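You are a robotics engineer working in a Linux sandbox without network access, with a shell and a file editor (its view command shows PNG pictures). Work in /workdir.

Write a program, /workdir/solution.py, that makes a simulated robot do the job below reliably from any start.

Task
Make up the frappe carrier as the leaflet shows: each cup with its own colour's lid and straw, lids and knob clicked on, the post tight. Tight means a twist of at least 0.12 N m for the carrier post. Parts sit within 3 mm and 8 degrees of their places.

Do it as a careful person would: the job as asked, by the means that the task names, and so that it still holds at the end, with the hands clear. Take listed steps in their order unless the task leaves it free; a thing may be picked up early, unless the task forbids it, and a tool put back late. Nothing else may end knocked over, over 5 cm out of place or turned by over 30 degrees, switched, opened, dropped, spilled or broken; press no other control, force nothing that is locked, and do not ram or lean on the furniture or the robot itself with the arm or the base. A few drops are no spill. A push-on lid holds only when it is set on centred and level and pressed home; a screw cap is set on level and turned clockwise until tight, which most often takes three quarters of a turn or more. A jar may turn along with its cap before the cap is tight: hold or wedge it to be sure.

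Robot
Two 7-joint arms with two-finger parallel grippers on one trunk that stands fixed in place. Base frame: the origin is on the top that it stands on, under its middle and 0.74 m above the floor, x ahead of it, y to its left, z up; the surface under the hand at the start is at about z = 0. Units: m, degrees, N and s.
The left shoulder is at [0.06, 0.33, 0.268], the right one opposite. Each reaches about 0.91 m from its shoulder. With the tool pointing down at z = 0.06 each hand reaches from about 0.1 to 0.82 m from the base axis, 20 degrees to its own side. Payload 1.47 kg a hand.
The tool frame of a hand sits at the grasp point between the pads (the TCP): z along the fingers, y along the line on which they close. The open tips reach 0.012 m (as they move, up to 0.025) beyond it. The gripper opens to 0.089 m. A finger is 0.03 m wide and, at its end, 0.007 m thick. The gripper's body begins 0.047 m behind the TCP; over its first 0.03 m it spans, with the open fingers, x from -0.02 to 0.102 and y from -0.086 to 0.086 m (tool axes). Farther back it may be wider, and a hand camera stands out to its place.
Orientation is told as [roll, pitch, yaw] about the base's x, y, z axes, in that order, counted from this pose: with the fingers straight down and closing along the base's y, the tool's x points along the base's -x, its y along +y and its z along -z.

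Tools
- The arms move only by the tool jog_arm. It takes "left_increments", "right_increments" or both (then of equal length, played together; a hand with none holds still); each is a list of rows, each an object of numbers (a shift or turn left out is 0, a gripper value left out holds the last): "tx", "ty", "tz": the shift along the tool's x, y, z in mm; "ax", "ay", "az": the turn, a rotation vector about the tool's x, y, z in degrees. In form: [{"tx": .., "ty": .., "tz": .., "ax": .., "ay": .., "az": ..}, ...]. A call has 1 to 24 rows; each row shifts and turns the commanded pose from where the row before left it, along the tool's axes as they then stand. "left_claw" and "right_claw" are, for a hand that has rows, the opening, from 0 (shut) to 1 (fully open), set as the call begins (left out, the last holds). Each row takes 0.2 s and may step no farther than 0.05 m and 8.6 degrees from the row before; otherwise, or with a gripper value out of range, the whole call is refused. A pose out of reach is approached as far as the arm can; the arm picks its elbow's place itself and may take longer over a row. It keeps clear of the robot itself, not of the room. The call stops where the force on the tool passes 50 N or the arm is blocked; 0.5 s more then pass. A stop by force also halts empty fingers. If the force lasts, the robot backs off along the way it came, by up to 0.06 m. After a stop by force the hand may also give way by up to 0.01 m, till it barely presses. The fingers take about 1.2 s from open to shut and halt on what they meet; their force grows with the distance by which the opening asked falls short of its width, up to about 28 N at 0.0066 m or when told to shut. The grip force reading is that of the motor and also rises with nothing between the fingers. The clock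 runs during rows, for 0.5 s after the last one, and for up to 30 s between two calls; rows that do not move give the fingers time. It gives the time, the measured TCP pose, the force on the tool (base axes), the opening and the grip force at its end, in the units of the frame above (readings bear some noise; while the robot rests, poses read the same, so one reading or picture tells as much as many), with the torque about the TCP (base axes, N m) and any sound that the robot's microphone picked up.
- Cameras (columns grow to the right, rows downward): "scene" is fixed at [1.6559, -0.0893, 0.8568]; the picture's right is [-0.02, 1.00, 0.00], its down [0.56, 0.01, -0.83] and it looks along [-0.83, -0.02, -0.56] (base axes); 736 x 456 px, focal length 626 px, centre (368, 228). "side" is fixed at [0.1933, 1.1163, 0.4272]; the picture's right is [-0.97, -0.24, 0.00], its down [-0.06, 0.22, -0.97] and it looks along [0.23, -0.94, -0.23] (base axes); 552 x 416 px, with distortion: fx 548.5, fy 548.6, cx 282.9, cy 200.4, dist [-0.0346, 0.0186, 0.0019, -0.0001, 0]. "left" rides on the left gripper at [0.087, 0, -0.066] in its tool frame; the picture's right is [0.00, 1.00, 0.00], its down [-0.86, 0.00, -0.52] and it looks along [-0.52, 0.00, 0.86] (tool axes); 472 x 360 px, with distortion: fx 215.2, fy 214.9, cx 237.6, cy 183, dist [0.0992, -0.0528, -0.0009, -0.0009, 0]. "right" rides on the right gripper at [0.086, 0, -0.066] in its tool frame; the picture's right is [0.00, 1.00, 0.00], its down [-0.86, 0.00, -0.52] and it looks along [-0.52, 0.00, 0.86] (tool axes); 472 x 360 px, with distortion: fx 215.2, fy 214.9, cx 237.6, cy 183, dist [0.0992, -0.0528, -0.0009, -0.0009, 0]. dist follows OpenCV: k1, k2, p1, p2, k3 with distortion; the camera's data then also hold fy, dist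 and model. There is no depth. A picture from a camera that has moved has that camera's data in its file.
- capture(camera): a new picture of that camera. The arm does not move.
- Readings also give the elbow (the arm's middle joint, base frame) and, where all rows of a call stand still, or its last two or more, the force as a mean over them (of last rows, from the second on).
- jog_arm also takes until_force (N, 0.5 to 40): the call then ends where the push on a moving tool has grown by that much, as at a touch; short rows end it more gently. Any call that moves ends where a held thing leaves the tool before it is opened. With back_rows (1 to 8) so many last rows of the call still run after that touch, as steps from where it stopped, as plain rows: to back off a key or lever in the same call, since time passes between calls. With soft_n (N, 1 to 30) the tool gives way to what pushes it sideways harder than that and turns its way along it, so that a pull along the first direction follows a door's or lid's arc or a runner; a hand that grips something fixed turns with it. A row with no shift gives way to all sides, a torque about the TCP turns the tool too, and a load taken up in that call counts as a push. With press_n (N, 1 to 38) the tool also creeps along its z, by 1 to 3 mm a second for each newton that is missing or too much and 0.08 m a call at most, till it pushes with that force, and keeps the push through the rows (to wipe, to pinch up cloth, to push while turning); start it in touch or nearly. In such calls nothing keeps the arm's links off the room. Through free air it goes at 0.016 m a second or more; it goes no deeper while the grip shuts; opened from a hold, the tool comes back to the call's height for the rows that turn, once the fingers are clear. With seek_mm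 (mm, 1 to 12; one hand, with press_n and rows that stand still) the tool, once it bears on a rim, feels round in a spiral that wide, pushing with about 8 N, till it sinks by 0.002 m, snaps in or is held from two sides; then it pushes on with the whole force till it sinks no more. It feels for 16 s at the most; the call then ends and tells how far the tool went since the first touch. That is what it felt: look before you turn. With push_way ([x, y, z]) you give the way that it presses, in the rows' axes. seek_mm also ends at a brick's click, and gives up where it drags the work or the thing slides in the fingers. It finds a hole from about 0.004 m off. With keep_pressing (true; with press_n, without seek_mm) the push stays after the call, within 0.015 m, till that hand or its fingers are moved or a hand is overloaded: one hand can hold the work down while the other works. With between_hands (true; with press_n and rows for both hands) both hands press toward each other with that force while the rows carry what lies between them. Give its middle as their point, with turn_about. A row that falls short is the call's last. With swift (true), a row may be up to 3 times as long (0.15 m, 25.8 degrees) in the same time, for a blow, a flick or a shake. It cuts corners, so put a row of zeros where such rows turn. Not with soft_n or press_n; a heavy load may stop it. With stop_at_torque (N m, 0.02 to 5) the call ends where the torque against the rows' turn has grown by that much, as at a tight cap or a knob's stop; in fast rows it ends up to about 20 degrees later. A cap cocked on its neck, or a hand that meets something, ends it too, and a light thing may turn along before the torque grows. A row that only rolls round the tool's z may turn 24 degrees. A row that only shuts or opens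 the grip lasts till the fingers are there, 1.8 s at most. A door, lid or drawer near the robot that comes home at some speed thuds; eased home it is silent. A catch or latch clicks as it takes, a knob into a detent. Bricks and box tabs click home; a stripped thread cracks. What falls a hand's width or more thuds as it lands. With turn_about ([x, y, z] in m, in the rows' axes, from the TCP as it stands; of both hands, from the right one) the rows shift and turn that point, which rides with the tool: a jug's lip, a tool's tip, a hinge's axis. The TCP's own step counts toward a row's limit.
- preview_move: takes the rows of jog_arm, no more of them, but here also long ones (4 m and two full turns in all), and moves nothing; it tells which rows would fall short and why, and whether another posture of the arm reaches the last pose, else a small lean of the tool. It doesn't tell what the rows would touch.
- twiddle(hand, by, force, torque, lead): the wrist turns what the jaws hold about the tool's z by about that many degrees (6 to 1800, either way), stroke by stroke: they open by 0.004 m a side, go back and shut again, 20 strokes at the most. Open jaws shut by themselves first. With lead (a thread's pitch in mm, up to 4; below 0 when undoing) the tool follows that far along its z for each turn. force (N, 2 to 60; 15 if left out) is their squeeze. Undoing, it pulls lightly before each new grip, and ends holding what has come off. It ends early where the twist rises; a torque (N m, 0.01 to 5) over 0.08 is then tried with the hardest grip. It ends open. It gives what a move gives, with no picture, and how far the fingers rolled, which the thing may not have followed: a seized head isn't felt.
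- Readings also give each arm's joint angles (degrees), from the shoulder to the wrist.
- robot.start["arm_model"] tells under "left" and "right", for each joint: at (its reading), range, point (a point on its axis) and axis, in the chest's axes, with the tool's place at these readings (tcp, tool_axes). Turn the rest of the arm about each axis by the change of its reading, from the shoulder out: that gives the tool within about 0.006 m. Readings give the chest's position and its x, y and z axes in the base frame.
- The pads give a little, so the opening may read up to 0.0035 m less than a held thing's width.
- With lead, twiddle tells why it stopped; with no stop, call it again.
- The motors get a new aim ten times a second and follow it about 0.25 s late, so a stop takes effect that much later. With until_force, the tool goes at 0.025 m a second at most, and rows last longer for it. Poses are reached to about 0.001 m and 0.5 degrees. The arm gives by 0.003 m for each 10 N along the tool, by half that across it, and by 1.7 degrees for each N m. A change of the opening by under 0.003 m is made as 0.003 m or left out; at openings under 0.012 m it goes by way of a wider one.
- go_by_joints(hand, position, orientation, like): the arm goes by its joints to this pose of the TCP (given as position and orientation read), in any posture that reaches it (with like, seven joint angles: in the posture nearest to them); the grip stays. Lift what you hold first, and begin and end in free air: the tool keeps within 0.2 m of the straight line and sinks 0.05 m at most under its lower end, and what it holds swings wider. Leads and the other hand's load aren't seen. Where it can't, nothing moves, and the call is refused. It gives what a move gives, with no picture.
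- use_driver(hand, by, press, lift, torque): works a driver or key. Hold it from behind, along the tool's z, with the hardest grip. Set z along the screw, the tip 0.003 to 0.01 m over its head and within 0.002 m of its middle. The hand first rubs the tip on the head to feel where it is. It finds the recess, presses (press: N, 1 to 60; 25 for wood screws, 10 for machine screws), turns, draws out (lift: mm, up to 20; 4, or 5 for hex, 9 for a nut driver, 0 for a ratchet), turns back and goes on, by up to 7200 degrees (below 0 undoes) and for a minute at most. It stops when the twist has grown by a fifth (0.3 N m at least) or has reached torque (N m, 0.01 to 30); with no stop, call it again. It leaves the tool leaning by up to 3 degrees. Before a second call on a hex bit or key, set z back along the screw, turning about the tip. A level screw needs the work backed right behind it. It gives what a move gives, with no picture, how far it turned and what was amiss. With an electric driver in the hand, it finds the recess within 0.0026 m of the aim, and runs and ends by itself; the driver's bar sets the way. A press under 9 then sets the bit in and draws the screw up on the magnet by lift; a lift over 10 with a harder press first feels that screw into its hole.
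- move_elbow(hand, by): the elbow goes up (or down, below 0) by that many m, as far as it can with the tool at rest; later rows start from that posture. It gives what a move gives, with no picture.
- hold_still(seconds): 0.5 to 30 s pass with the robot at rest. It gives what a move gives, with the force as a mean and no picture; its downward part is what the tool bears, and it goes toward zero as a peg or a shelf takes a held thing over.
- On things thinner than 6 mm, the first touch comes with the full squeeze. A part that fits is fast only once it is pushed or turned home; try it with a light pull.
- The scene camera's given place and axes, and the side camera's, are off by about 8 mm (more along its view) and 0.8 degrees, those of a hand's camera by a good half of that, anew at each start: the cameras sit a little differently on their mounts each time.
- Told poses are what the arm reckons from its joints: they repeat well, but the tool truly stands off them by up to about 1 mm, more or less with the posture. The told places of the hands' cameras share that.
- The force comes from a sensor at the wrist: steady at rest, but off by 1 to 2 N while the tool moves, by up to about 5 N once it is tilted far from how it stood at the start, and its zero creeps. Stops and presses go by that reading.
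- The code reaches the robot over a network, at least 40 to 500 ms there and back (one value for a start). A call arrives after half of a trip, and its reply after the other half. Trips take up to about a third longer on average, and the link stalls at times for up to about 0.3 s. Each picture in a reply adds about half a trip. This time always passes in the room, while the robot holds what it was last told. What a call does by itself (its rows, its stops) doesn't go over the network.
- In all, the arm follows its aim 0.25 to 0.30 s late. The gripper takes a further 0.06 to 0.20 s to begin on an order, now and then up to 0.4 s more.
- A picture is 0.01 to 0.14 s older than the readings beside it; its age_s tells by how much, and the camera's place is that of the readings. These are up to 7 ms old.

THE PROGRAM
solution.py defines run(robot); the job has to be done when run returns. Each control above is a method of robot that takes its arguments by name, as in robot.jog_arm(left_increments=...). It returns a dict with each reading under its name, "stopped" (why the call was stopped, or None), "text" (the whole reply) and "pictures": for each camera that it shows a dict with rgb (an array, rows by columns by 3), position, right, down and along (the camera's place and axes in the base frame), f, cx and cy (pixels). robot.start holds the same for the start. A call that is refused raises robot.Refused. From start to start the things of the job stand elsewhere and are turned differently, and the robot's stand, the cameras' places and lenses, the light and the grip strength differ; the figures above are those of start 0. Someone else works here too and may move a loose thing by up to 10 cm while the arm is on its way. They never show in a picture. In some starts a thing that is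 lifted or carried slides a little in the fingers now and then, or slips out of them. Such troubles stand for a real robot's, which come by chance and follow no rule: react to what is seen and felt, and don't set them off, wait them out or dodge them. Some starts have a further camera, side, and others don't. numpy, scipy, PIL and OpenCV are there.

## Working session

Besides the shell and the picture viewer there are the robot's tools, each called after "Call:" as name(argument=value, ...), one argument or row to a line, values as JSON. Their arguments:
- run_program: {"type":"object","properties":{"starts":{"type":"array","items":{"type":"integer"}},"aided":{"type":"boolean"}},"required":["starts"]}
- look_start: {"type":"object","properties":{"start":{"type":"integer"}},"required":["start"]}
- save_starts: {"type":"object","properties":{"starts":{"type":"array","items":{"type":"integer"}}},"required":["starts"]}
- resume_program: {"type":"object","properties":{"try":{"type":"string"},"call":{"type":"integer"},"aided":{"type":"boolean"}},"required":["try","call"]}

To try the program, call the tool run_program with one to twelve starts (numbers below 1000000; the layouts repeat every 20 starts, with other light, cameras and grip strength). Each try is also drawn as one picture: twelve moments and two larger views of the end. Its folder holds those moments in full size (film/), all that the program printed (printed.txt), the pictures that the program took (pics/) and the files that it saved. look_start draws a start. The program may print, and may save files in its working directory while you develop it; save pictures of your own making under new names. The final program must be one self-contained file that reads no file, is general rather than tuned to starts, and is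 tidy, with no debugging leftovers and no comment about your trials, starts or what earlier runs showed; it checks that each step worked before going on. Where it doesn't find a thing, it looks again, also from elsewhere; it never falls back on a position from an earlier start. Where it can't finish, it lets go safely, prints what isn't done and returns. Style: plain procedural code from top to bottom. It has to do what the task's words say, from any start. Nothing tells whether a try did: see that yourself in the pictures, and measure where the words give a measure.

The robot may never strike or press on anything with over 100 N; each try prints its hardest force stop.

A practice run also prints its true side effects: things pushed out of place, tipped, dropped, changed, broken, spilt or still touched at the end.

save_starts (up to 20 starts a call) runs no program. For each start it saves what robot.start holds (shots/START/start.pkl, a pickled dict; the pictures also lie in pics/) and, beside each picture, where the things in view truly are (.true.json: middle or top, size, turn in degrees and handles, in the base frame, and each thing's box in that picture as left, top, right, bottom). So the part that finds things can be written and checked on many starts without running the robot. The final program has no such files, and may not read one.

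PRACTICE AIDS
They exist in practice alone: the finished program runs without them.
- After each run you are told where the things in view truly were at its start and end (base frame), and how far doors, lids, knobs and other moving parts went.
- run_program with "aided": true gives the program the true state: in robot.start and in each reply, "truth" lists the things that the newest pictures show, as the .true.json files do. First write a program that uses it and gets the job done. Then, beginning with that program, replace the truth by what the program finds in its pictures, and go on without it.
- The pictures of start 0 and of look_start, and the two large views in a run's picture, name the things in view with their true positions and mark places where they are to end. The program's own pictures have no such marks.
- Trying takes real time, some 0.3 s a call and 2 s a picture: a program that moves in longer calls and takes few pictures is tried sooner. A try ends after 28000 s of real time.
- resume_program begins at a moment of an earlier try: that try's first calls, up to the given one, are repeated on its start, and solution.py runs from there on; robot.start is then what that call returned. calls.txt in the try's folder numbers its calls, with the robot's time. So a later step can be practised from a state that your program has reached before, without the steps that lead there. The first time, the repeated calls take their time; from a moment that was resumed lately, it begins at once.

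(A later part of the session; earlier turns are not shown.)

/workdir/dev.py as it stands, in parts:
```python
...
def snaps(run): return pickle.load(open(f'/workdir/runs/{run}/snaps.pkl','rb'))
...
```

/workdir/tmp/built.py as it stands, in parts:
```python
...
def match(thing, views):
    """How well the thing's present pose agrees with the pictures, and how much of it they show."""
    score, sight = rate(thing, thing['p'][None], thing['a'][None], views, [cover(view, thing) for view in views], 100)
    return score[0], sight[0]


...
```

```bash
cd /workdir; sed -n 1,100p src/b_see.py | sed -n 20,100p; echo -------; sed -n 1,45p src/d_look.py
```

```text
def camera(view):
    """The camera's place and axes, corrected for how it sits on its mount."""
    mount = state['mount'][view['hand']]
    return view['eye'] + view['axes'] @ mount[:3], view['axes'] @ turned(mount[3:])


def project(view, points, tangents=None):
    """Pixels of points; with tangents, also the unit normals of the curves there."""
    eye, axes = (part.astype(np.float32) for part in camera(view))
    local = (np.asarray(points, np.float32) - eye) @ axes
    flat = local[..., :2] / np.maximum(local[..., 2:], 0.005)
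    pixels = flat * np.diag(view['lens'])[:2].astype(np.float32) + view['lens'][:2, 2].astype(np.float32)
    if tangents is None:
        return pixels
    along = tangents @ axes
    along = along[..., :2] - flat * along[..., 2:]
    return pixels, unit(np.stack([along[..., 1], -along[..., 0]], -1))


def sample(image, pixels, outside=0):
    return cv2.remap(image, np.ascontiguousarray(pixels, np.float32), None, cv2.INTER_LINEAR, borderValue=outside)


def cover(view, thing):
    """For each pixel, the height below which this thing is hidden by the others or by the fingers."""
    pieces = [piece for other in parts() if other is not thing and not other['held'] for piece in slices(other)]
    pieces += [slab_corners(name) for name in ('carrier', 'rack') if things[name]['p'] is not None and name != thing['kind']]
    pieces.sort(key=lambda piece: piece[:, 2].mean())
    heights = np.full(view['valid'].shape, -0.1, np.float32)
    for piece in pieces:
        fill(heights, project(view, piece), piece[:, 2].mean() - 0.002)
    for piece in view['load'] if not thing['held'] else []:
        fill(heights, project(view, piece), 9)
    if thing['held'] and thing['kind'] == 'straw':  # It doesn't show against its own lid.
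        for other in parts():
            if other is not thing and other['colour'] == thing['colour']:
                fill(heights, project(view, slices(other).reshape(-1, 3)), 9)
    for low, high in finger_boxes(view['gap']) if view['tool'] else []:
        corners = np.stack(np.meshgrid(*zip(low, high)), -1).reshape(-1, 3)
        if thing['held']:  # The pads' faces lie behind it.
            corners[:, 1] += np.sign(corners[:, 1]) * (0.002 + 0.15 * view['gap'] * (corners[:, 0] < 0))
        fill(heights, project(view, view['tool'][0] + corners @ view['tool'][1].T), 9)
    heights[~view['valid']] = 9
    return cv2.dilate(heights, np.ones((5, 5), np.uint8))


# ---------------------------------------------------------------- models of what the camera sees

@functools.lru_cache(None)
def solid_model(kind, count):
    """About count points on the rings and sides of a part, then a few on its faces for their paint.

    Columns: radius, height, angle, side (for points of a silhouette line), weight, and the normals of two faces.
    """
    shape, rows, paints = SHAPES[kind], [], []
    steps = np.diff(shape, axis=0)
    normals = unit(np.column_stack([steps[:, 1], -steps[:, 0]]))
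    lengths = np.minimum(steps[:, 1], 14 * shape[:, 0].max())
    spacing = (2 * np.pi * shape[:, 0].sum() + 2 * lengths.sum()) / count
    for k in range(1, len(shape) - 1):
        n = max(2, round(2 * np.pi * shape[k, 0] / spacing))
        rows += [[*shape[k], (i + 0.5) * 2 * np.pi / n, 0, PROFILES[kind][k][2], *normals[k - 1], *normals[k]] for i in range(n)]
    for k in np.flatnonzero(steps[:, 1] > 0.003):
        n = max(1, round(lengths[k] / spacing))
        rows += [[*(shape[k] + steps[k] * (i + 0.5) / n), 0, side, 1, *normals[k], *normals[k]] for i in range(n) for side in (1, -1)]
    for k, row in enumerate(PROFILES[kind]):
        spots = [(0.35, 0.3), (0.5, -0.3), (0.65, 0), (0.8, 0)] if k < len(steps) and steps[k, 1] else [(0.45, 0.8), (0.45, 2.9), (0.45, 5)]
        for share, angle in (spots if row[3] else []):
            rows.append([*(shape[k] + steps[k] * share), angle, 0, 1, *normals[k], *normals[k]])
            paints.append(row[3])
    return np.array(rows, np.float32), np.array(paints)


@functools.lru_cache(None)
def flat_model(kind, count):
    """Points and tangents on the edges of a flat thing in its own frame, then points for its paints."""
    if kind == 'leaflet':
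        lines = [[(-0.2, s), (0.2, s)] for s in (0.0, 0.095, 0.182, 0.267, 0.297)]
        lines += [[(u, 0.095 if abs(u) == 0.1 else 0), (u, 0.267)] for u in (-0.21, -0.1, 0, 0.1, 0.21)]
        lines = [on_leaflet(*np.transpose(line)) for line in lines]
-------


# ---------------------------------------------------------------- looking

FLAT_PLAY = (0.02, 0.02, 1e-5, 1e-5, 1e-5, 0.1)


def look(name=None):
    name = name or state['hand']
    picture = state['robot'].capture(camera=name)['pictures'][name]
    view = make_view(name, picture, tool_pose() if name == state['hand'] else None, reading('finger_gap'))
    state['count'] = view['number'] = state['count'] + 1
    if load():
        view['load'] = slices(load())
    elif name == state['hand']:
        state['views'] = state['views'][-13:] + [view]
    return view


def views_of(thing):
    """The pictures taken since the thing last moved."""
    return [view for view in state['views'] if view['number'] > thing['moved']]


def camera_seat():
    """The place of the hand's camera and the way that it looks, in tool axes."""
    start, hand = state['robot'].start, state['hand']
    turn = Rotation.from_euler('xyz', start[hand + '_orientation'], degrees=True).as_matrix() * [-1, 1, -1]
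    return np.subtract(start['pictures'][hand]['position'], start[hand + '_position']) @ turn, start['pictures'][hand]['along'] @ turn


def sight_line(point):
    """The direction from the hand's camera to a point."""
    place, turn = tool_pose()
    return unit(point - place - turn @ camera_seat()[0])


def look_at(point, distance, earlier=(), lowest=0.0, tries=3):
    """Takes a picture of a point, from as different a side as it can from those of the earlier pictures."""
    (eye, along), maps = camera_seat(), obstacles()
    leans = np.radians([-30, -15, 0, 15, 0, 15])
    feet = eye + along * distance * np.array([1, 1, 1, 1, 1.3, 1.3])[:, None]
    places, turns = tool_poses(point, UP, feet, -np.column_stack([np.sin(leans), 0 * leans, np.cos(leans)]))
    places[:, 2] = np.maximum(places[:, 2], lowest)
    costs = pose_costs(places - 0.02 * UP, turns, FULL_GAP, {margin: maps[max(margin, 20)] for margin in maps})
```

```bash
cd /workdir; cat wrap.py; cat dev.py; cat fake.py; cat mk.py; cat tmp/e4.py; cat env.sh
```

```text
# dev wrapper: runs the built program with logging (not part of the final program)
import os
os.environ['OMP_NUM_THREADS']=os.environ['OPENBLAS_NUM_THREADS']='1'
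import copy,sys,time,pickle,traceback,types,builtins
sys.path.insert(0,'/workdir')
import numpy as np, cv2
cv2.setNumThreads(1)
import dev
def make(src):
    M=types.ModuleType('main'); open('built.py','w').write(src); exec(compile(src,'built.py','exec'),M.__dict__); return M
def run_logged(robot,src,entry=None,drop=0,MOST=1,CAP=2300):
    rng=np.random.default_rng()
    M=make(src); TX=open('texts.txt','w',buffering=1); SN=[]; M.log=lambda *a: log(*a); F=open('log.txt','w',buffering=1); D={'depth':0,'truth':[],'n':0,'t0':time.time(),'view':None}
    def log(*a): print(f"{D['n']:4d} {M.state.get('reply',{}).get('clock',0):6.1f}"+' '*D['depth'],*a,file=F)
    def short(x):
        if isinstance(x,dict): return x.get('name') or 'v%s'%x.get('number')
        if isinstance(x,np.ndarray): return str(x.round(4).tolist()) if x.size<=3 else '..'
        if isinstance(x,(tuple,list)): return '('+','.join(short(y) for y in x[:4])+')'
        if isinstance(x,(float,np.floating)): return '%.4f'%x
        return str(x)
    class R:
        start=robot.start; Refused=robot.Refused
        def __getattr__(s,name):
            def f(**k):
                h=M.state.get('hand'); rows=k.get(str(h)+'_increments') or []; t=M.load() if rows else None
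                if t and len(rows)>=6 and 'until_force' not in k and D.get('in_travel') and t.get('injected',0)<MOST and rng.random()<drop:
                    t['injected']=t.get('injected',0)+1; i=int(rng.integers(1,len(rows)-2))
                    robot.jog_arm(**{h+'_increments':rows[:i]})
                    robot.jog_arm(**{h+'_increments':rows[i:i+3],h+'_claw':min(1,(t['width']+0.012)/0.089)}); D['n']+=2
                    k={h+'_increments':[{}],h+'_claw':0}; log('INJECT',t['name'])
                try: r=getattr(robot,name)(**k)
                finally: D['n']+=1
                if name=='capture': D['truth']=r.get('truth',[]) or []; return r
                TX.write('%d %s\n'%(D['n'],' | '.join(l for l in r['text'].split('\n') if not l.startswith(('left_','right_','chest','clock')))))
                h=M.state['hand']; rows=k.get(h+'_increments')
                log('>',name,len(rows) if rows else '',{a:round(b,2) for a,b in k.items() if isinstance(b,(int,float))} or '',r[h+'_position'],r[h+'_orientation'],'gap',r[h+'_finger_gap'],'F',r[h+'_contact_force'],'q',[round(x) for x in r[h+'_joint angles']],r.get('heard') or '',('STOP '+r['stopped']) if r['stopped'] else '')
                return r
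            return f
    def err(t):
        if t['p'] is None or t['kind'] not in M.SHAPES: return ''
        q=dev.true_for(M,t,D['truth']) if D['truth'] else None
        o=f"p {t['p'].round(4)} tilt {M.tilt(t['a']):.1f}"
        if t.get('held'): o+=f" held {(t['held'][0]*1000).round(1)} {np.degrees(np.arctan2(-t['held'][1][0],-t['held'][1][2])):.1f}"
        return o+(f" ERR {((M.middle(t)-q['centre'])*1000).round(1)} true tilt {q['tilt']}" if q else '')
    def wrap(name,pic=False):
        g=getattr(M,name)
        def f(*a,**k):
            if name not in QUIET: log(name,*[short(x) for x in a[:2]])
            if pic or name=='look_at': pre=copy.deepcopy((M.things,M.state['mount'],M.state['white'],M.state['fixtures']))
            D['depth']+=1; t0=time.process_time()
            try: r=g(*a,**k)
            finally: D['depth']-=1
            t=a[0] if a and isinstance(a[0],dict) and 'kind' in a[0] else None; extra=''
            if name=='look': D['view']=r; D['vn']=D['n']; D['k']=D.get('k',0)+1; return r
            if pic and D['view'] is not None and D['view']['tool']:
                v=D['view']; c=t or M.things['carrier']
                if c['p'] is not None: extra='m %.2f/%.1f v%d'%(*M.match(c,[v]),v['number'])
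                if name=='measure_carrier': extra+=f" c {c['p'][:2].round(4)} {np.degrees(np.arctan2(c['a'][1],c['a'][0])):.2f}"
                SN.append(dict(what=name,name=c['name'],n=D['vn'],k=D['k'],number=v['number'],hand=v['hand'],tool=v['tool'],gap=v['gap'],pre=pre,truth=D['truth'])); pickle.dump(SN,open('snaps.pkl','wb'))
                cv2.imwrite('v%03d.jpg'%v['number'],dev.draw(M,v,M.things.values(),2),[1,88])
            log('=',name,short(r),t['name'] if t else '',err(t) if t else '',extra,'cpu %.1f'%(time.process_time()-t0) if time.process_time()-t0>2 else '')
            if name=='survey':
                log('mount',{h:(m*1000).round(1).tolist() for h,m in M.state['mount'].items()},M.state['white'])
                try: D['truth']=D['all']
                except KeyError: pass
                for x in M.things.values(): log('  ',x['name'],'%.2f'%x.get('score',0),err(x) or short((x['p'],x['a'])))
            if name in('survey','bring') or name=='plan' and r is None:
                keep={k:v for k,v in M.state.items() if k not in('robot','views','reply')}
                pickle.dump((M.things,keep),open('state_%d.pkl'%D['n'],'wb'))
                if name=='bring': log('CHECKPOINT',D['n'],t['name'])
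            return r
        setattr(M,name,f)
    QUIET={'look','adopt','measure_grip','measure_carrier','plan','measure_seat','sits','locate','find'}
    for n in 'survey seek take plan set_down line_up lower feel_for_seat press press_knob sits calibrate give_up tighten put_in recover bring adopt look look_at find look_over go_ready drag'.split():
        if hasattr(M,n): wrap(n)
    for n in 'locate measure_grip measure_carrier measure_seat study'.split(): wrap(n,True)
    tr=M.travel
    def travel(*a,**k):
        D['in_travel']=1
        try: return tr(*a,**k)
        finally: D['in_travel']=0
    M.travel=travel
    br=M.bring; tk=M.take
    class Abort(Exception): pass
    def take(t):
        if drop and (M.state['reply']['clock']-D['t_part']>380 or D['noway']>=2): raise Abort
        try: return tk(t)
        except RuntimeError as e:
            D['noway']+='no way' in str(e) or 'nowhere' in str(e); raise
    M.take=take
    def bring(t):
        D['t_part']=M.state['reply']['clock']; D['noway']=0; below=M.seat_of(t)
        if drop and D['t_part']>CAP: raise RuntimeError('dev time cap')
        try:
            if not(below and below.get('failed')): br(t)
        except Abort: pass
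        if not t['placed'] and drop:
            log('FAILED',t['name']); builtins.print('FAILED',t['name']); t['placed']=t['failed']=True
            if t['p'] is None: t['p'],t['a']=np.array([-0.2,0.7,0]),M.UP
    M.bring=bring
    D['all']=robot.start.get('truth') or []
    def pr(*a):
        log('PRINT',*a)
        if not drop or 'slipped' not in a[0]: builtins.print(*a)
    M.print=pr
    try: (entry or (lambda M,r:M.run(r)))(M,R())
    except Exception: log(traceback.format_exc()); builtins.print(traceback.format_exc()[-600:])
    import resource; log('END cpu %.0f real %.0f rss %.0f'%(time.process_time(),time.time()-D['t0'],resource.getrusage(0).ru_maxrss/1000))
import sys,glob,pickle,time,types,json
sys.path.insert(0,'/workdir')
import numpy as np, cv2
from tools import sheet,truth,start
np.set_printoptions(precision=4,suppress=True,linewidth=200)
def build():
    return ''.join(open(f).read() for f in sorted(glob.glob('/workdir/src/[a-z]_*.py')))
def load():
    src=build(); open('/workdir/tmp/built.py','w').write(src)
    M=types.ModuleType('main'); exec(compile(src,'/workdir/tmp/built.py','exec'),M.__dict__); return M
def tool_of(M,pic):
    C=np.stack([pic['right'],pic['down'],pic['along']],1)
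    s,c=np.sin(np.radians(31)),np.cos(np.radians(31))
    Ct=np.array([[0,1,0],[-c,0,-s],[-s,0,c]]).T
    R=C@Ct.T
    return np.array(pic['position'])-R@[0.086,0,-0.066],R
def survey_views(M,run):
    return [M.make_view(h,r['pictures'][h],tool_of(M,r['pictures'][h]) if h!='scene' else None,0.0887) for h,r in pickle.load(open(f'/workdir/runs/{run}/log.pkl','rb')) if h!='left']
def draw(M,view,ths,sc=2,cov=None):
    o=cv2.resize(np.clip(view['image'][:,:,::-1]*1.2,0,255).astype(np.uint8),None,fx=sc,fy=sc,interpolation=cv2.INTER_CUBIC)
    for t in ths:
        if t['p'] is None or t['kind']=='rack': continue
        X,T,w,paints=M.outline(t['kind'],t['p'][None],t['a'][None],M.camera(view)[0],120 if t['kind'] in M.SHAPES else 300)
        uv=M.project(view,X); hid=M.sample(M.cover(view,t),uv,9)[0]<X[0,:,2]
        for (x,y),k,h in zip(uv[0,:-len(paints)],w[0],hid):
            if k>0 and abs(x)<2000 and abs(y)<2000: cv2.circle(o,(int(round((x+0.5)*sc-0.5)),int(round((y+0.5)*sc-0.5))),1 if sc>2 else 0,(0,255,0) if h else (255,0,255),-1)
    if cov is not None:
        m=cv2.resize((M.cover(view,cov)>5).astype(np.uint8),None,fx=sc,fy=sc); o[cv2.morphologyEx(m,cv2.MORPH_GRADIENT,np.ones((2,2)))>0]=(0,255,255)
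    return o
def true_for(M,t,T):
    key={'cup':t['colour']+' frappe cup','straw':t['colour']+' drinking straw','pot':'milk portion pot','tin':t['name'],'knob':'carrying knob','post':'carrier post'}.get(t['kind'])
    c=[x for x in T if x['name']==key]
    if not c or t['p'] is None: return None
    return min(c,key=lambda x:np.linalg.norm(x['centre']-M.middle(t)))
def pic_of(run,n,hand='right'):
    from PIL import Image
    import os
    f=sorted([x for x in glob.glob(f'/workdir/runs/{run}/pics/*.png') if not os.path.basename(x).startswith('000')],key=lambda x:int(os.path.basename(x).split('_')[0]))[n-1]
    d=json.load(open(f[:-3]+'json')); d['rgb']=np.array(Image.open(f).convert('RGB')); return d
def snaps(run): return pickle.load(open(f'/workdir/runs/{run}/snaps.pkl','rb'))
def restore(M,run,s):
    import copy
    th,mount,white,fx=copy.deepcopy(s['pre']); M.things.clear(); M.things.update(th); M.state.update(mount=mount,white=white,fixtures=fx,hand=s['hand'])
    upgrade(M)
    v=M.make_view(s['hand'],pic_of(run,s.get('k',s['number']),s['hand']),s['tool'],s['gap']); v['number']=s['number']
    for t in M.parts():
        if t.get('held'): v['load']=M.slices(t)
    return v
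def all_views(M,run,upto=99):
    import os
    n=len([x for x in glob.glob(f'/workdir/runs/{run}/pics/*.png') if not os.path.basename(x).startswith('000')]); out=[]
    for k in range(2,min(n,upto)+1):
        p=pic_of(run,k)
        if p['rgb'].shape[1]!=472: continue
        v=M.make_view('right',p,tool_of(M,p),0.0887); v['number']=k; out.append(v)
    return out
def load_state(M,run,which=0):
    f=sorted(glob.glob(f'/workdir/runs/{run}/state_*.pkl'),key=lambda x:int(x.split('_')[-1][:-4]))[which]
    th,st=pickle.load(open(f,'rb')); M.things.clear(); M.things.update(th); M.state.update(st); upgrade(M)
def upgrade(M):
    for t in M.things.values():
        for k,v in dict(held=None,placed=False,score=0,moved=0,studied=0,faint=False,tries=0).items(): t.setdefault(k,v)
        if t['kind']=='post': t['colour']='steel'
        if t['kind']=='pot': t.setdefault('well',M.POT_WELLS[int(t['name'][-1])-1])
# kinematic stand-in for offline planning tests
from dev import *
class Fake:
    class Refused(Exception): pass
    def __init__(s,n): s.start=start(n)
def setup(M,s):
    import os
    r=Fake(s)
    if os.path.exists(f'/workdir/tmp/su{s}.pkl'):
        th,st=pickle.load(open(f'/workdir/tmp/su{s}.pkl','rb')); M.things.clear(); M.things.update(th); M.state.update(st)
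        M.state.update(fixtures=list(M.STAND)); T=truth(s)
        for t in M.things.values():
            if t['kind'] in('straw','tin','knob'):
                q=true_for(M,t,T); t['a']=M.UP; t['p']=np.array(q['centre'])-[0,0,M.size(t)[1]/2]
        P=np.array([t['p'] for t in M.things.values() if t['kind']=='straw'])*[1,1,0]; M.things['rack'].update(p=P.mean(0),a=M.unit(P[1]-P[3]))
    else: load_state(M,f'010_start{s}')
    M.state.update(robot=r,reply=r.start,hand='right',count=0,views=[],barred=[])
def plan_all(M):
    o=''
    for kind in ('post','knob','pot','tin','cup','lid','straw'):
        for t in [t for t in M.things.values() if t['kind']==kind and not t.get('placed')]:
            o+=f" | {t['name'][0]}{kind}"
            for k in range(5):
                if t['p'] is None: o+=' NONE'; break
                for M.state['hand'] in ('right','left'):
                    w=M.plan(t)
                    if w: break
                if not w: o+=' FAIL'; break
                p,R,w,stop=w
                a=t['a']@R; o+=f" {'L'*(M.state['hand']=='left')}t{M.tilt(-R[:,2]):.0f}/{np.degrees(np.arctan2(-a[0],-a[2])):.0f}"
                if not stop: break
                t['p'],t['a']=stop; o+=f" >{t['p'][:2].round(2)}{M.tilt(t['a']):.0f}"
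            t['p'],t['a'],t['placed']=M.goal(t)[0],M.UP,True
    return o
if __name__=='__main__':
    M=load()
    for s in map(int,sys.argv[1:]):
        setup(M,s); t0=time.time()
        if s==13: M.things['leaflet'].update(p=np.array([0.5052,-0.409,0]),a=M.level(2.4392))
        print(s,plan_all(M),round(time.time()-t0),flush=True)
import sys; sys.path.insert(0,'/workdir')
import dev
src=dev.build(); compile(src,'x','exec')
if sys.argv[1:]==['final']: open('/workdir/solution.py','w').write(src)
else:
    extra='entry=None; drop=0\n'+(open(sys.argv[1]).read() if sys.argv[1:] else '')
    open('/workdir/solution.py','w').write("import sys\nsys.path.insert(0,'/workdir')\nimport wrap\nSRC="+repr(src)+"\n"+extra+"def run(robot):\n    wrap.run_logged(robot,SRC,entry,drop)\n")
drop=0.5
export OMP_NUM_THREADS=1 OPENBLAS_NUM_THREADS=1 PYTHONPATH=/workdir:$PYTHONPATH
```

```bash
cd /workdir; . ./env.sh; grep -h "END cpu" runs/014_start*/log.txt; cat tmp/T2.py; python3 tmp/T2.py 014 pot tin knob post | cut -c1-150 | head -80
```

```text
 730 2407.1 END cpu 697 real 5993 rss 216
 840 2394.8 END cpu 731 real 6589 rss 205
 811 2365.3 END cpu 823 real 6508 rss 206
 842 2390.3 END cpu 746 real 6600 rss 206
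 858 2440.0 END cpu 787 real 6984 rss 209
 846 2399.1 END cpu 692 real 6722 rss 230
 979 2627.7 END cpu 747 real 7142 rss 212
 853 2429.3 END cpu 828 real 6582 rss 210
 867 2343.0 END cpu 688 real 6622 rss 202
 761 2343.6 END cpu 792 real 6327 rss 223
 802 2316.3 END cpu 711 real 6390 rss 202
 803 2515.7 END cpu 715 real 6797 rss 208
import sys,glob,re
import numpy as np
R=[]
for d in sorted(glob.glob(f'/workdir/runs/{sys.argv[1]}_*')):
    L=open(d+'/log.txt').read().split('\n'); held=None
    for i,l in enumerate(L):
        m=re.search(r'held \[\s*(\S+)\s+(\S+)\s+(\S+?)\s*\] (\S+)',l)
        if m: held=[float(x) for x in m.groups()]
        if 'PRINT' in l and ('slipped' in l or 'left the tool' in l):
            name=l.split('PRINT ')[1].split(':')[0]; inj='INJECT' in L[i-2]
            m=re.search(r'\[([-\d., ]+)\] \[([-\d., ]+)\] gap',L[i-1]); pos=eval(m[1]); ori=eval(m[2])
            res=''
            for x in L[i+1:i+150]:
                if '= seek' in x or 'nowhere' in x or '= sits True' in x: res=x; break
            m=re.search(r'p \[\s*(\S+)\s+(\S+)\s+(\S+?)\s*\] tilt (\S+)',res); e=re.search(r'ERR \[(.*?)\] true tilt (\d+)',res)
            foot=pos[2]-held[2]/1000
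            R.append((name.split()[1] if ' ' in name else name,foot,f"{d.split('start')[1]:>2}@{l.split()[0]:<4}{'i' if inj else 'N'} lean {held[3]:4.0f} tt {np.hypot(*ori[:2]):3.0f} z {foot*1000:4.0f} "+(f"-> d {1000*np.hypot(float(m[1])-pos[0],float(m[2])-pos[1]):3.0f} z {float(m[3])*1000:3.0f} tilt {float(m[4]):3.0f}"+(f" err {np.linalg.norm([float(v) for v in e[1].split()]):.0f}/{e[2]}" if e else '') if m else 'lost')))
for k in sys.argv[2:]:
    print(k); rows=[r[2] for r in sorted(R) if r[0]==k]
    for i in range(0,len(rows),2): print(' | '.join(f'{x:70s}' for x in rows[i:i+2]).rstrip())
pot
14@120 i lean    0 tt   0 z   29 -> d 118 z  15 tilt  83 err 1/83      | 42@235 i lean   -1 tt   1 z   30 -> d  34 z   0 tilt   0 err 1/0
18@143 i lean    3 tt   1 z   31 -> d  53 z   8 tilt   0 err 1/0       | 16@119 i lean   -9 tt   8 z   31 -> d  16 z   9 tilt   0 err 2/0
12@260 N lean   30 tt  45 z   31 -> d  33 z   1 tilt   0 err 2/0       | 17@122 i lean   -1 tt   1 z   31 -> d 188 z  56 tilt 150 err 29/22
16@169 i lean   18 tt   7 z   37 -> d  49 z  29 tilt 177 err 2/180     | 28@152 i lean    0 tt   0 z   49 -> d  43 z   8 tilt   0 err 0/0
12@211 i lean   20 tt  11 z   50 -> d  21 z  14 tilt  82 err 2/83      | 12@164 i lean  -10 tt  10 z   51 -> d  52 z   9 tilt   0 err 1/0
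29@367 N lean   45 tt  37 z   52 -> d  25 z   9 tilt   0 err 2/0       | 14@241 i lean    6 tt   5 z   52 -> d 152 z  70 tilt 160 err 27/0
15@170 N lean    0 tt   0 z   52 -> d  22 z   9 tilt   0 err 1/0       | 18@98  i lean    4 tt   1 z   53 -> d  30 z   8 tilt   0 err 0/0
15@145 i lean   -0 tt   0 z   58 -> d  47 z   9 tilt   0 err 1/0       | 31@391 i lean   20 tt  20 z   65 -> d 101 z  36 tilt 179 err 1/180
17@283 i lean    0 tt   0 z   65 -> d  36 z   0 tilt   0 err 1/0       | 28@197 i lean   11 tt  10 z   65 -> d  74 z  14 tilt  82 err 2/83
17@217 i lean   -0 tt   0 z   66 -> d  46 z  42 tilt 110 err 1/110     | 30@239 i lean    0 tt   0 z   66 -> d  89 z  41 tilt 153 err 0/152
31@330 i lean    7 tt   6 z   66 -> d 137 z  22 tilt  83 err 1/83      | 31@232 i lean    7 tt   7 z   67 -> d  55 z  30 tilt  81 err 1/83
42@283 i lean   22 tt  22 z   67 -> d  91 z  36 tilt 178 err 1/180     | 29@307 i lean    9 tt   9 z   68 -> d   3 z  26 tilt  43 err 2/42
14@370 i lean    6 tt   2 z   70 -> d  38 z  23 tilt  84 err 1/83      | 19@247 i lean    4 tt   3 z   80 -> d  99 z  56 tilt 179 err 1/180
29@414 i lean    0 tt   1 z   83 -> d 122 z  55 tilt 174 err 11/0      | 19@336 i lean    6 tt   4 z   86 -> d  58 z  22 tilt  81 err 1/83
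12@371 i lean   -0 tt   0 z   98 -> d  95 z  22 tilt  83 err 1/83      | 15@243 i lean  -20 tt   8 z   98 -> d 116 z  69 tilt 155 err 27/0
12@305 i lean   -0 tt   0 z   99 -> d  58 z  22 tilt  82 err 1/83      | 15@466 i lean  110 tt  39 z   99 -> d  10 z  22 tilt  84 err 1/83
29@523 i lean   10 tt   9 z  100 -> d 207 z   9 tilt   0 err 2/0       | 31@288 N lean -120 tt  39 z  101 -> d 158 z  30 tilt  80 err 0/83
16@283 i lean   20 tt  12 z  107 -> d  55 z  15 tilt  84 err 1/83      | 31@183 i lean   10 tt  10 z  115 -> d   2 z   8 tilt   0 err 1/0
14@463 i lean   19 tt  13 z  115 -> d   7 z   9 tilt   0 err 1/0       | 29@220 i lean   -1 tt   0 z  125 -> d  23 z  28 tilt  55 err 1/56
30@416 i lean    0 tt   5 z  130 -> d 102 z   0 tilt   0 err 0/0       | 15@553 N lean -135 tt  31 z  141 -> d  34 z   9 tilt   0 err 1/0
18@187 i lean   18 tt  19 z  152 -> d 110 z  23 tilt  85 err 0/83
tin
14@514 i lean    0 tt   0 z   42 -> d  28 z   9 tilt   0 err 1/0       | 15@599 i lean   11 tt  10 z   44 -> d  21 z   8 tilt   0 err 1/0
19@567 i lean    0 tt   0 z   60 -> d  74 z  27 tilt  90 err 2/90      | 30@463 i lean   10 tt   8 z   61 lost
16@391 i lean    1 tt   1 z   66 -> d  51 z  28 tilt  91 err 2/90      | 28@287 i lean   10 tt  11 z   67 -> d  66 z  27 tilt  90 err 1/90
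18@273 i lean   10 tt   9 z   68 lost                                  | 28@429 i lean   10 tt  10 z   74 -> d  52 z  28 tilt  91 err 1/90
28@364 N lean   -0 tt   0 z   80 -> d  64 z  27 tilt  90 err 1/90      | 16@423 N lean  -90 tt  15 z   85 lost
12@432 i lean   11 tt  11 z  104 -> d  78 z  28 tilt  91 err 1/90      | 29@586 i lean   10 tt  10 z  117 -> d  38 z  30 tilt  92 err 2/90
16@424 N lean  -90 tt  15 z  125 lost                                  | 14@557 i lean   21 tt  20 z  130 -> d  22 z  30 tilt  92 err 2/90
15@492 i lean   22 tt  20 z  142 -> d   4 z   8 tilt   0 err 2/0       | 31@522 i lean   11 tt   9 z  142 -> d  60 z  20 tilt  90 err 1/90
18@406 i lean    0 tt   0 z  244 -> d  68 z  48 tilt  91 err 1/90      | 16@499 i lean   11 tt  11 z  245 -> d  68 z  29 tilt   0 err 2/0
knob
17@63  i lean    0 tt   0 z   40 -> d  57 z   8 tilt   0 err 1/0       | 15@92  N lean    0 tt   0 z   48 -> d  23 z   8 tilt   0 err 0/0
42@94  i lean   20 tt  17 z   55 -> d  10 z  41 tilt 180 err 1/180     | 42@166 N lean   93 tt  10 z   66 -> d  53 z  18 tilt  68 err 1/68
31@103 i lean   10 tt  10 z   69 -> d 126 z  10 tilt  68 err 1/68      | 29@94  i lean   10 tt  10 z  222 -> d  41 z  27 tilt  69 err 1/69
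16@65  i lean    0 tt   0 z  236 -> d  22 z  29 tilt   0 err 2/0       | 19@73  i lean    0 tt   0 z  250 -> d  70 z  16 tilt   0 err 5/180
30@92  i lean  -10 tt  10 z  251 -> d  67 z  61 tilt 180 err 0/180
post
30@39  i lean   -1 tt   1 z   42 -> d  27 z  -0 tilt   0 err 0/0       | 42@42  i lean    0 tt   0 z   50 -> d  43 z  -0 tilt   0 err 1/0
31@43  i lean    0 tt   0 z   58 -> d  73 z  -0 tilt   0 err 1/0       | 29@43  i lean   -0 tt   0 z   64 -> d  43 z   0 tilt   0 err 1/0
28@43  i lean    0 tt   0 z   64 -> d  14 z  11 tilt  91 err 3/90      | 12@46  i lean    1 tt   1 z   69 -> d 236 z  14 tilt  92 err 15/90
15@41  i lean    1 tt   0 z   70 -> d  41 z   8 tilt   0 err 1/0       | 14@42  i lean    0 tt   0 z   79 -> d  41 z  -0 tilt   0 err 1/0
```

```bash
cd /workdir; cat tmp/nw.py tmp/p2.py; cat L K; cat tmp/tr.py; cat tools.py | head -60
```

```text
# list of plan-None cases (first of each part) -> tmp/nw.pkl
from fake import *
import re
out=[]
for d in sorted(glob.glob(f'runs/{sys.argv[1]}_*')):
    seen={}
    for l in open(d+'/log.txt'):
        m=re.match(r'\s*(\d+).*= plan None (.*?) p \[',l)
        if m: seen.setdefault(m[2],[]).append(int(m[1]))
    fails=set(re.findall(r'PRINT (.*?): there is no way',open(d+'/log.txt').read()))
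    for name,ns in seen.items():
        if name in fails: out.append((d[5:],name,ns[-1]))
pickle.dump(out,open('tmp/nw.pkl','wb')); M=load(); ims=[]
for run,name,n in out:
    S=[s for s in snaps(run) if s['name']==name and s['what']=='study' and s['n']<=n][-1]
    th,st=pickle.load(open(f'runs/{run}/state_{n}.pkl','rb')); M.things.clear(); M.things.update(th); M.state.update(st); t=M.things[name]
    v=M.make_view(S['hand'],pic_of(run,S['k']),S['tool'],S['gap']); o=draw(M,v,[t],2); c=(M.project(v,M.middle(t)[None])[0]*2).astype(int)
    o=cv2.copyMakeBorder(o,300,300,300,300,0); c=np.clip(c,0,[944,720]); o=cv2.resize(o[c[1]+50:c[1]+550,c[0]+50:c[0]+550],(360,360),interpolation=cv2.INTER_AREA)
    cv2.putText(o,f'{run[9:]} {name} {n}',(3,16),0,0.55,(0,255,255),2); ims.append(o); print(run,name,n,t['p'],M.tilt(t['a']).round())
while len(ims)%4: ims.append(ims[0]*0)
cv2.imwrite('tmp/o.png',np.vstack([np.hstack(ims[i:i+4]) for i in range(0,len(ims),4)]))
# plan chains from random resting poses
from fake import *
import copy
M=load(); rng=np.random.default_rng(int(sys.argv[1]))
LIE={'post':90,'knob':68,'pot':83,'tin':89,'cup':87.5,'straw':90}
def chain(t):
    o=''
    for k in range(6):
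        for M.state['hand'] in ('right','left') if np.linalg.norm((t['p']-M.shoulder('right'))[:2])>0.6 else ('right',):
            w=M.plan(t)
            if w: break
        if not w: return o+' FAIL'
        p,R,wd,gap,stop=w; a=t['a']@R; h=((p+R[:,2]*0.017-t['p'])@t['a'])
        o+=f" {'L'*(M.state['hand']=='left')}t{M.tilt(-R[:,2]):.0f}/{np.degrees(np.arctan2(-a[0],-a[2])):.0f}@{h*1000:.0f}{'n'*int(gap<wd+.01)}"
        if not stop: return o
        t['p'],t['a']=stop[:2]; ax=M.leaning(stop[2],np.arctan2(stop[1][1],stop[1][0]))
        t['p'],t['a']=M.rest(t,M.middle(t)[None,:2],ax[None],M.relief(t))[0],ax; o+=f" >{M.tilt(stop[1]):.0f}"
    return o+' LOOP'
def stage(s,name):
    load_state(M,f'012_start{s}'); r=Fake(s%20); M.state.update(robot=r,reply=r.start,hand='right',count=0,views=[],barred=[])
    for kind in M.SHAPES:
        for t in [t for t in M.things.values() if t['kind']==kind]:
            if t['name']==name: return t
            t['p'],t['a'],t['placed']=M.goal(t)[0],M.UP,True
if __name__=='__main__':
  for name in sys.argv[2:]:
    for s in (21,23,24,25,26,27,33):
      for lean in ([180] if 'lid' in name else [LIE[name.split()[-1] if 'pot' not in name else 'pot']]+[180]*(name!='post' and 'straw' not in name)):
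        t=stage(s,name); u=rng.uniform(0.1,1); xy=(t['p']*(1-u)+M.goal(t)[0]*u)[:2]+rng.normal(size=2)*0.03
        for _ in range(200):
            a=M.leaning(lean,rng.uniform(0,7)); p=M.rest(t,xy[None],a[None],M.height_map(t))[0]
            low=(M.slices(dict(t,p=p,a=a)).reshape(-1,3)[:,2]).min()
            if low<0.03 and not M.would_tip(t,xy[None],a[None],M.height_map(t))[0]: break
            xy=xy+rng.normal(size=2)*0.01
        t['p'],t['a']=p,a; t0=time.time(); print(name,s,lean,p.round(3),'low %.3f'%low,chain(t),'%.0fs'%(time.time()-t0),flush=True)
#!/bin/bash
# L run from to : compact log
awk -v a=${2:-0} -v b=${3:-99999} '$1+0>=a && $1+0<=b' /workdir/runs/$1/log.txt | grep -v "= adopt\|= find" | sed -e 's/(right hand)//; s/; the commanded.*//; s/the force on the tool //; s/changed by as much as was asked/touch/; s/stopped in //; s/right_claw/claw/; s/jog_arm/j/; s/until_force/uf/; s/true tilt/tt/; s/, /,/g; s/  */ /g; s/ q \[[^]]*\]//' | cut -c1-${W:-190}
#!/bin/bash
# K run from to : only results
W=400 ./L $1 $2 $3 | grep -v "look_at\|> j\|> move\|> go_by\| = measure_carrier\|= recover\|= line_up\|= put_in\|= seek\|= give_up\|^[0-9 .]*\(study\|take\|recover\|line_up\|put_in\|lower\|feel_for_seat\|seek\|give_up\) \?[a-z 0-9]*$\|= take None\|= lower\|= set_down" | sed -e 's/ cpu .*//; s/^ *\([0-9]*\) [0-9.]* /\1 /; s/milk //g; s/\(0\.[0-9][0-9][0-9]\)[0-9]/\1/g; s/measure_/m_/; s/ \]/]/g; s/\[ /[/g' | cut -c1-${W:-170}
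# tr.py run word : true track
from dev import *
last=[]
for s in snaps(sys.argv[1]):
    if len(sys.argv)>3 and not int(sys.argv[3])<=s['n']<=int(sys.argv[4]): continue
    c=[(x['centre'],x['tilt']) for x in s['truth'] if sys.argv[2] in x['name']]
    new=[x for x in c if not any(np.abs(np.subtract(x[0],y[0])).max()<0.003 for y in last)]
    if new: print(s['n'],'v%d'%s['number'],s['what'],s['name'],new)
    last+=new
import cv2, numpy as np, pickle, json, glob
def sheet(ims, path, cols=3, scale=1.0, labels=None):
    ims=[cv2.resize(i,None,fx=scale,fy=scale,interpolation=cv2.INTER_CUBIC) if scale!=1 else i.copy() for i in ims]
    H=max(i.shape[0] for i in ims);W=max(i.shape[1] for i in ims)
    ims=[cv2.copyMakeBorder(i,0,H-i.shape[0],0,W-i.shape[1],0) for i in ims]
    for k,i in enumerate(ims):
        cv2.putText(i,str(labels[k] if labels is not None else k),(4,16),0,0.55,(0,255,255),1)
    while len(ims)%cols: ims.append(np.zeros_like(ims[0]))
    cv2.imwrite(path,np.vstack([np.hstack(ims[i:i+cols]) for i in range(0,len(ims),cols)]))
def bgr(p): return np.ascontiguousarray(p['rgb'][:,:,::-1])
def truth(s):
    seen={}
    for f in sorted(glob.glob(f'/workdir/shots/{s}/pics/*.true.json')):
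        for t in json.load(open(f))['things']:
            seen[(t['name'],tuple(t['centre']))]=t
    return list(seen.values())
def start(s): return pickle.load(open(f'/workdir/shots/{s}/start.pkl','rb'))
def proj(p, X):
    X=np.asarray(X,float); d=X-p['position']
    x=d@p['right']; y=d@p['down']; z=d@p['along']
    x=x/z;y=y/z
    if 'dist' in p:
        k1,k2,p1,p2,k3=p['dist']; r2=x*x+y*y; g=1+k1*r2+k2*r2*r2+k3*r2**3
        x,y=x*g+2*p1*x*y+p2*(r2+2*x*x), y*g+p1*(r2+2*y*y)+2*p2*x*y
    return np.stack([p['f']*x+p['cx'],p.get('fy',p['f'])*y+p['cy']],-1)
def ray(p,uv):
    uv=np.asarray(uv,float).reshape(-1,1,2)
    K=np.array([[p['f'],0,p['cx']],[0,p.get('fy',p['f']),p['cy']],[0,0,1]])
    n=cv2.undistortPoints(uv,K,np.array(p.get('dist',np.zeros(5)),float)).reshape(-1,2)
    return n[:,:1]*p['right']+n[:,1:]*p['down']+p['along']
def hit(p,uv,z):
    d=ray(p,uv); return p['position']+d*((z-p['position'][2])/d[:,2:])
def ortho(p,z,x0,x1,y0,y1,res):
    xs=np.arange(x0,x1,res); ys=np.arange(y0,y1,res)
    X=np.stack(list(np.meshgrid(xs,ys,indexing='ij'))+[np.full((len(xs),len(ys)),z)],-1)
    uv=proj(p,X).astype(np.float32)
    return cv2.remap(bgr(p),uv[...,0],uv[...,1],cv2.INTER_CUBIC)
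```

```bash
cd /workdir; . ./env.sh; ./K 014_start16 415 480; python3 tmp/tr.py 014_start16 tin 380 560; echo; ./K 014_start18 270 320;  python3 tmp/tr.py 014_start18 tin 250 400; cat tmp/sh.py; ls runs/014_start16/pics | sed -n 1,12p
```

```text
417 = locate True sugar tin p [0.404 0.022 0.027] tilt 90.8 ERR [1.4 -0.8 0.4] tt 90 m 0.61/1.0 v108 
422 = m_grip 0.475 sugar tin p [0.404 0.022 0.028] tilt 90.2 held [-31.4 -0.2 15.4] -89.6 ERR [1.1 -0.9 0.9] tt 90 m 0.48/0.8 v109 
422 = take ([0.263,0.223,0.026],[0.992,0.121,0.017],89) sugar tin p [0.404 0.022 0.028] tilt 90.2 held [-31.4 -0.2 15.4] -89.6 ERR [1.1 -0.9 0.9] tt 90
422 set_down sugar tin ([0.263,0.223,0.026],[0.992,0.121,0.017],89)
423 PRINT sugar tin: the arm was stopped: row 3 : the held thing left the tool
424 PRINT sugar tin: the sugar tin slipped out of the fingers
453 = study False sugar tin p [0.324 0.057 0.028] tilt 91.6 ERR [6.9 -9. 0.9] tt 90 m 0.29/1.0 v121
453 PRINT sugar tin: the sugar tin is nowhere to be seen
469 PRINT sugar tin: the sugar tin is nowhere to be seen
380 v96 study sugar tin [([0.343, 0.124, 0.042], 0), ([0.396, 0.064, 0.042], 0)]
393 v99 measure_carrier carrier [([0.379, 0.047, 0.027], 90)]
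432 v112 measure_carrier carrier [([0.34, 0.041, 0.027], 90)]
507 v138 measure_carrier carrier [([0.474, -0.054, 0.062], 0)]
526 v144 measure_grip coffee tin [([0.588, -0.18, 0.074], 1)]
533 v145 measure_carrier carrier [([0.586, -0.181, 0.05], 0)]

272 INJECT sugar tin
273 PRINT sugar tin: the sugar tin slipped out of the fingers
291 = study False sugar tin p [0.239 0.006 0.03] tilt 93.0 ERR [-6.8 -8.6 1.2] tt 90 m 0.26/1.0 v82
314 = study False sugar tin p [0.239 0.005 0.027] tilt 90.8 ERR [-0. 1. -0.1] tt 90 m 0.08/1.0 v91
250 v72 measure_grip milk pot 4 [([0.31, 0.125, 0.042], 0), ([0.173, 0.028, 0.042], 0)]
282 v79 measure_carrier carrier [([0.214, 0.027, 0.027], 90)]
# sh.py run n1 n2 ... : sheet of raw pictures
from dev import *
run=sys.argv[1]; ims=[]
for n in map(int,sys.argv[2:]):
    im=pic_of(run,n)['rgb'][:,:,::-1].copy(); im=cv2.resize(im,(708,540),interpolation=cv2.INTER_CUBIC); cv2.putText(im,str(n),(5,20),0,0.7,(0,255,255),2); ims.append(im)
while len(ims)%2: ims.append(ims[0]*0)
cv2.imwrite('/workdir/tmp/o.png',np.vstack([np.hstack(ims[i:i+2]) for i in range(0,len(ims),2)]))
000_left.json
000_left.png
000_right.json
000_right.png
000_scene.json
000_scene.png
000_side.json
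000_side.png
006_scene.json
006_scene.png
009_right.json
009_right.png
```

```bash
cd /workdir; . ./env.sh; ./K 014_start30 460 600 | grep -v "locate\|m_grip"; python3 tmp/tr.py 014_start30 tin 440 700; ./K 014_start31 520 600| grep -v "locate\|m_grip"; python3 tmp/tr.py 014_start31 tin 500 700; python3 -c "
import cv2,numpy as np
ims=[cv2.imread(f) for f in ['runs/014_start16/v121.jpg','runs/014_start18/v082.jpg','runs/014_start18/v091.jpg']]
import glob
print([i.shape for i in ims if i is not None])
ims=[cv2.resize(i,(708,540)) for i in ims]; ims.append(ims[0]*0)
cv2.imwrite('tmp/o.png',np.vstack([np.hstack(ims[:2]),np.hstack(ims[2:])]))
"
```

```text
462 INJECT sugar tin
463 PRINT sugar tin: the sugar tin slipped out of the fingers
498 = study False sugar tin p [0.161 -0.401 0.189] tilt 23.2 ERR [-142. -476.2 193.6] tt 90 m 0.17/1.0 v141
506 = study False sugar tin p [0.264 0.049 0.025] tilt 87.7 ERR [3.3 -7.5 0.2] tt 90 m 0.30/1.0 v144
506 PRINT sugar tin: the sugar tin is nowhere to be seen
536 PRINT Only 2 of 3 pictures were taken: the arm was stopped: it fell short
536 = study False sugar tin p [0.147 -0.368 0.153] tilt 0.0 ERR [-146.3 -433.9 160.2] tt 90 m 0.06/1.0 v152
536 PRINT sugar tin: the sugar tin is nowhere to be seen
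552 PRINT sugar tin: the sugar tin is nowhere to be seen
554 FAILED sugar tin
554 bring coffee tin
562 = study False coffee tin p [0.258 0.095 0.008] tilt 0.0 ERR [-0.5 -0.2 0.9] tt 0 m 0.50/0.5 v161
597 = study False coffee tin p [0.312 -0.429 0.064] tilt 29.2 ERR [52.5 -542.1 51.7] tt 0 m 0.14/1.0 v173
597 PRINT coffee tin: the coffee tin is nowhere to be seen
440 v125 measure_grip milk pot 4 [([0.259, 0.095, 0.042], 0), ([0.28, 0.021, 0.042], 0)]
471 v132 measure_carrier carrier [([0.294, 0.065, 0.027], 90)]
521 INJECT coffee tin
522 PRINT coffee tin: the coffee tin slipped out of the fingers
538 = study True coffee tin p [0.334 -0.252 0.019] tilt 90.2 ERR [0.1 -0.9 0.3] tt 90 m 0.50/1.0 v151
538 = plan ([0.264,-0.253,0.034],..,0.039,0.053) coffee tin p [0.334 -0.252 0.019] tilt 90.2 ERR [0.1 -0.9 0.3] tt 90
549 = study False coffee tin p [0.344 -0.251 0.019] tilt 89.7 ERR [10.2 -0.2 0.6] tt 90 m 0.43/1.0 v155
576 = study True coffee tin p [0.318 0.458 0.002] tilt 5.5 ERR [21.8 711.6 16.9] tt 90 m 0.42/1.0 v167
576 = plan ([0.321,0.449,0.076],..,0.039,0.053) coffee tin p [0.318 0.458 0.002] tilt 5.5 ERR [21.8 711.6 16.9] tt 90 
584 = study True coffee tin p [0.305 0.437 0.002] tilt 5.4 ERR [8.9 690.5 16.9] tt 90 m 0.48/1.0 v171
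584 = plan ([0.309,0.432,0.071],..,0.039,0.053) coffee tin p [0.305 0.437 0.002] tilt 5.4 ERR [8.9 690.5 16.9] tt 90 
593 = study False coffee tin p [0.301 0.468 -0.000] tilt 0.0 ERR [1.8 722.1 14.8] tt 90 m 0.13/1.0 v175
503 v142 measure_grip sugar tin [([0.339, 0.057, 0.042], 0), ([0.396, -0.052, 0.075], 1)]
510 v143 measure_carrier carrier [([0.395, -0.051, 0.05], 0)]
530 v148 measure_carrier carrier [([0.3, -0.254, 0.019], 90)]
[(720, 944, 3), (720, 944, 3), (720, 944, 3)]
```

View /workdir/tmp/o.png

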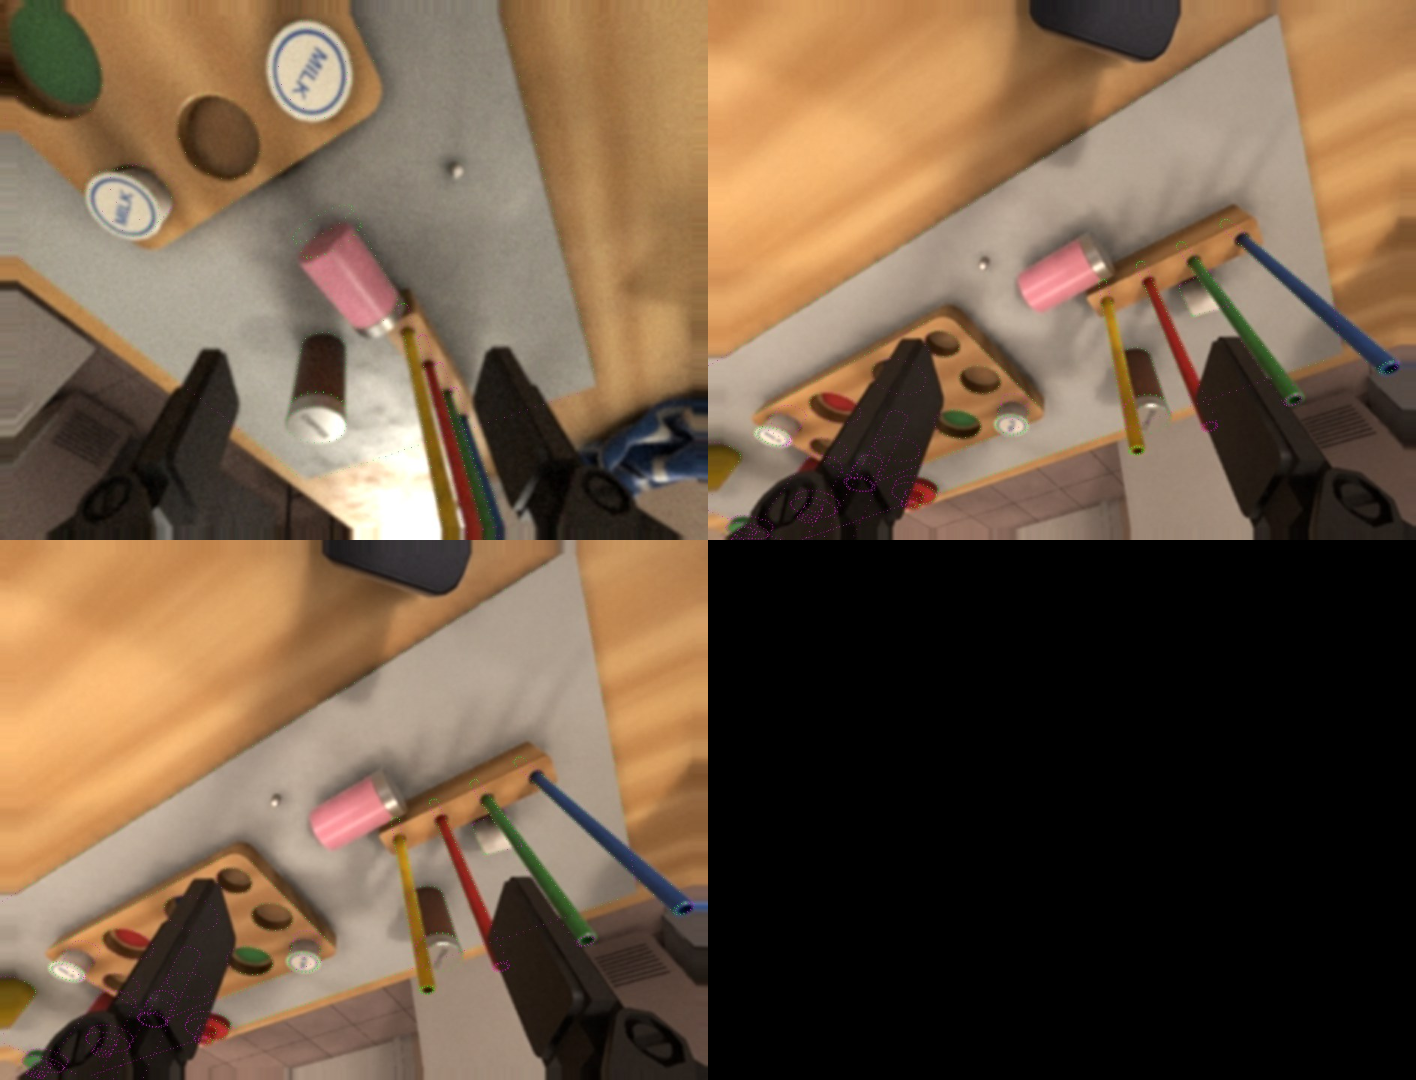

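```bash
cd /workdir; . ./env.sh; cat > tmp/mkb.py <<'EOF'
# benchmark cases: three views taken in a seek or a study, the state before, the truth
from dev import *
import re
out=[]
for d in sorted(glob.glob('runs/014_*')+glob.glob('runs/013_*')):
    run=d[5:]; S=snaps(run); L=open(d+'/log.txt').read().split('\n')
    seeks=[(int(l.split()[0]),l.split('seek ')[1].strip()) for l in L if re.match(r'\s*\d+\s+\S+\s+seek ',l)]
    for n,name in seeks:
        s=next((s for s in S if s['n']>n and s['what']=='measure_carrier'),None)
        if s is None or s['hand']!='right': continue
        prev=[int(l.split()[0]) for l in L if '= look_at' in l and n<=int(l.split()[0])<=s['n']]
        if len(prev)==3 and s['pre'][0][name].get('last') is not None: out.append(dict(run=run,name=name,what='seek',n=n,s=s))
    for s in S:
        if s['what']=='study' and s['hand']=='right': out.append(dict(run=run,name=s['name'],what='study',n=s['n'],s=s))
pickle.dump(out,open('tmp/bench.pkl','wb')); print(len(out),sum(c['what']=='seek' for c in out))
print(out[0]['s']['truth'][0])
EOF
python3 tmp/mkb.py
```

```text
498 146
{'name': 'red frappe cup', 'centre': [0.653, -0.293, 0.058], 'size': [0.055, 0.055, 0.1], 'yaw': -127.0, 'tilt': 0, 'foot_top_z': [0.008, 0.108]}
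```

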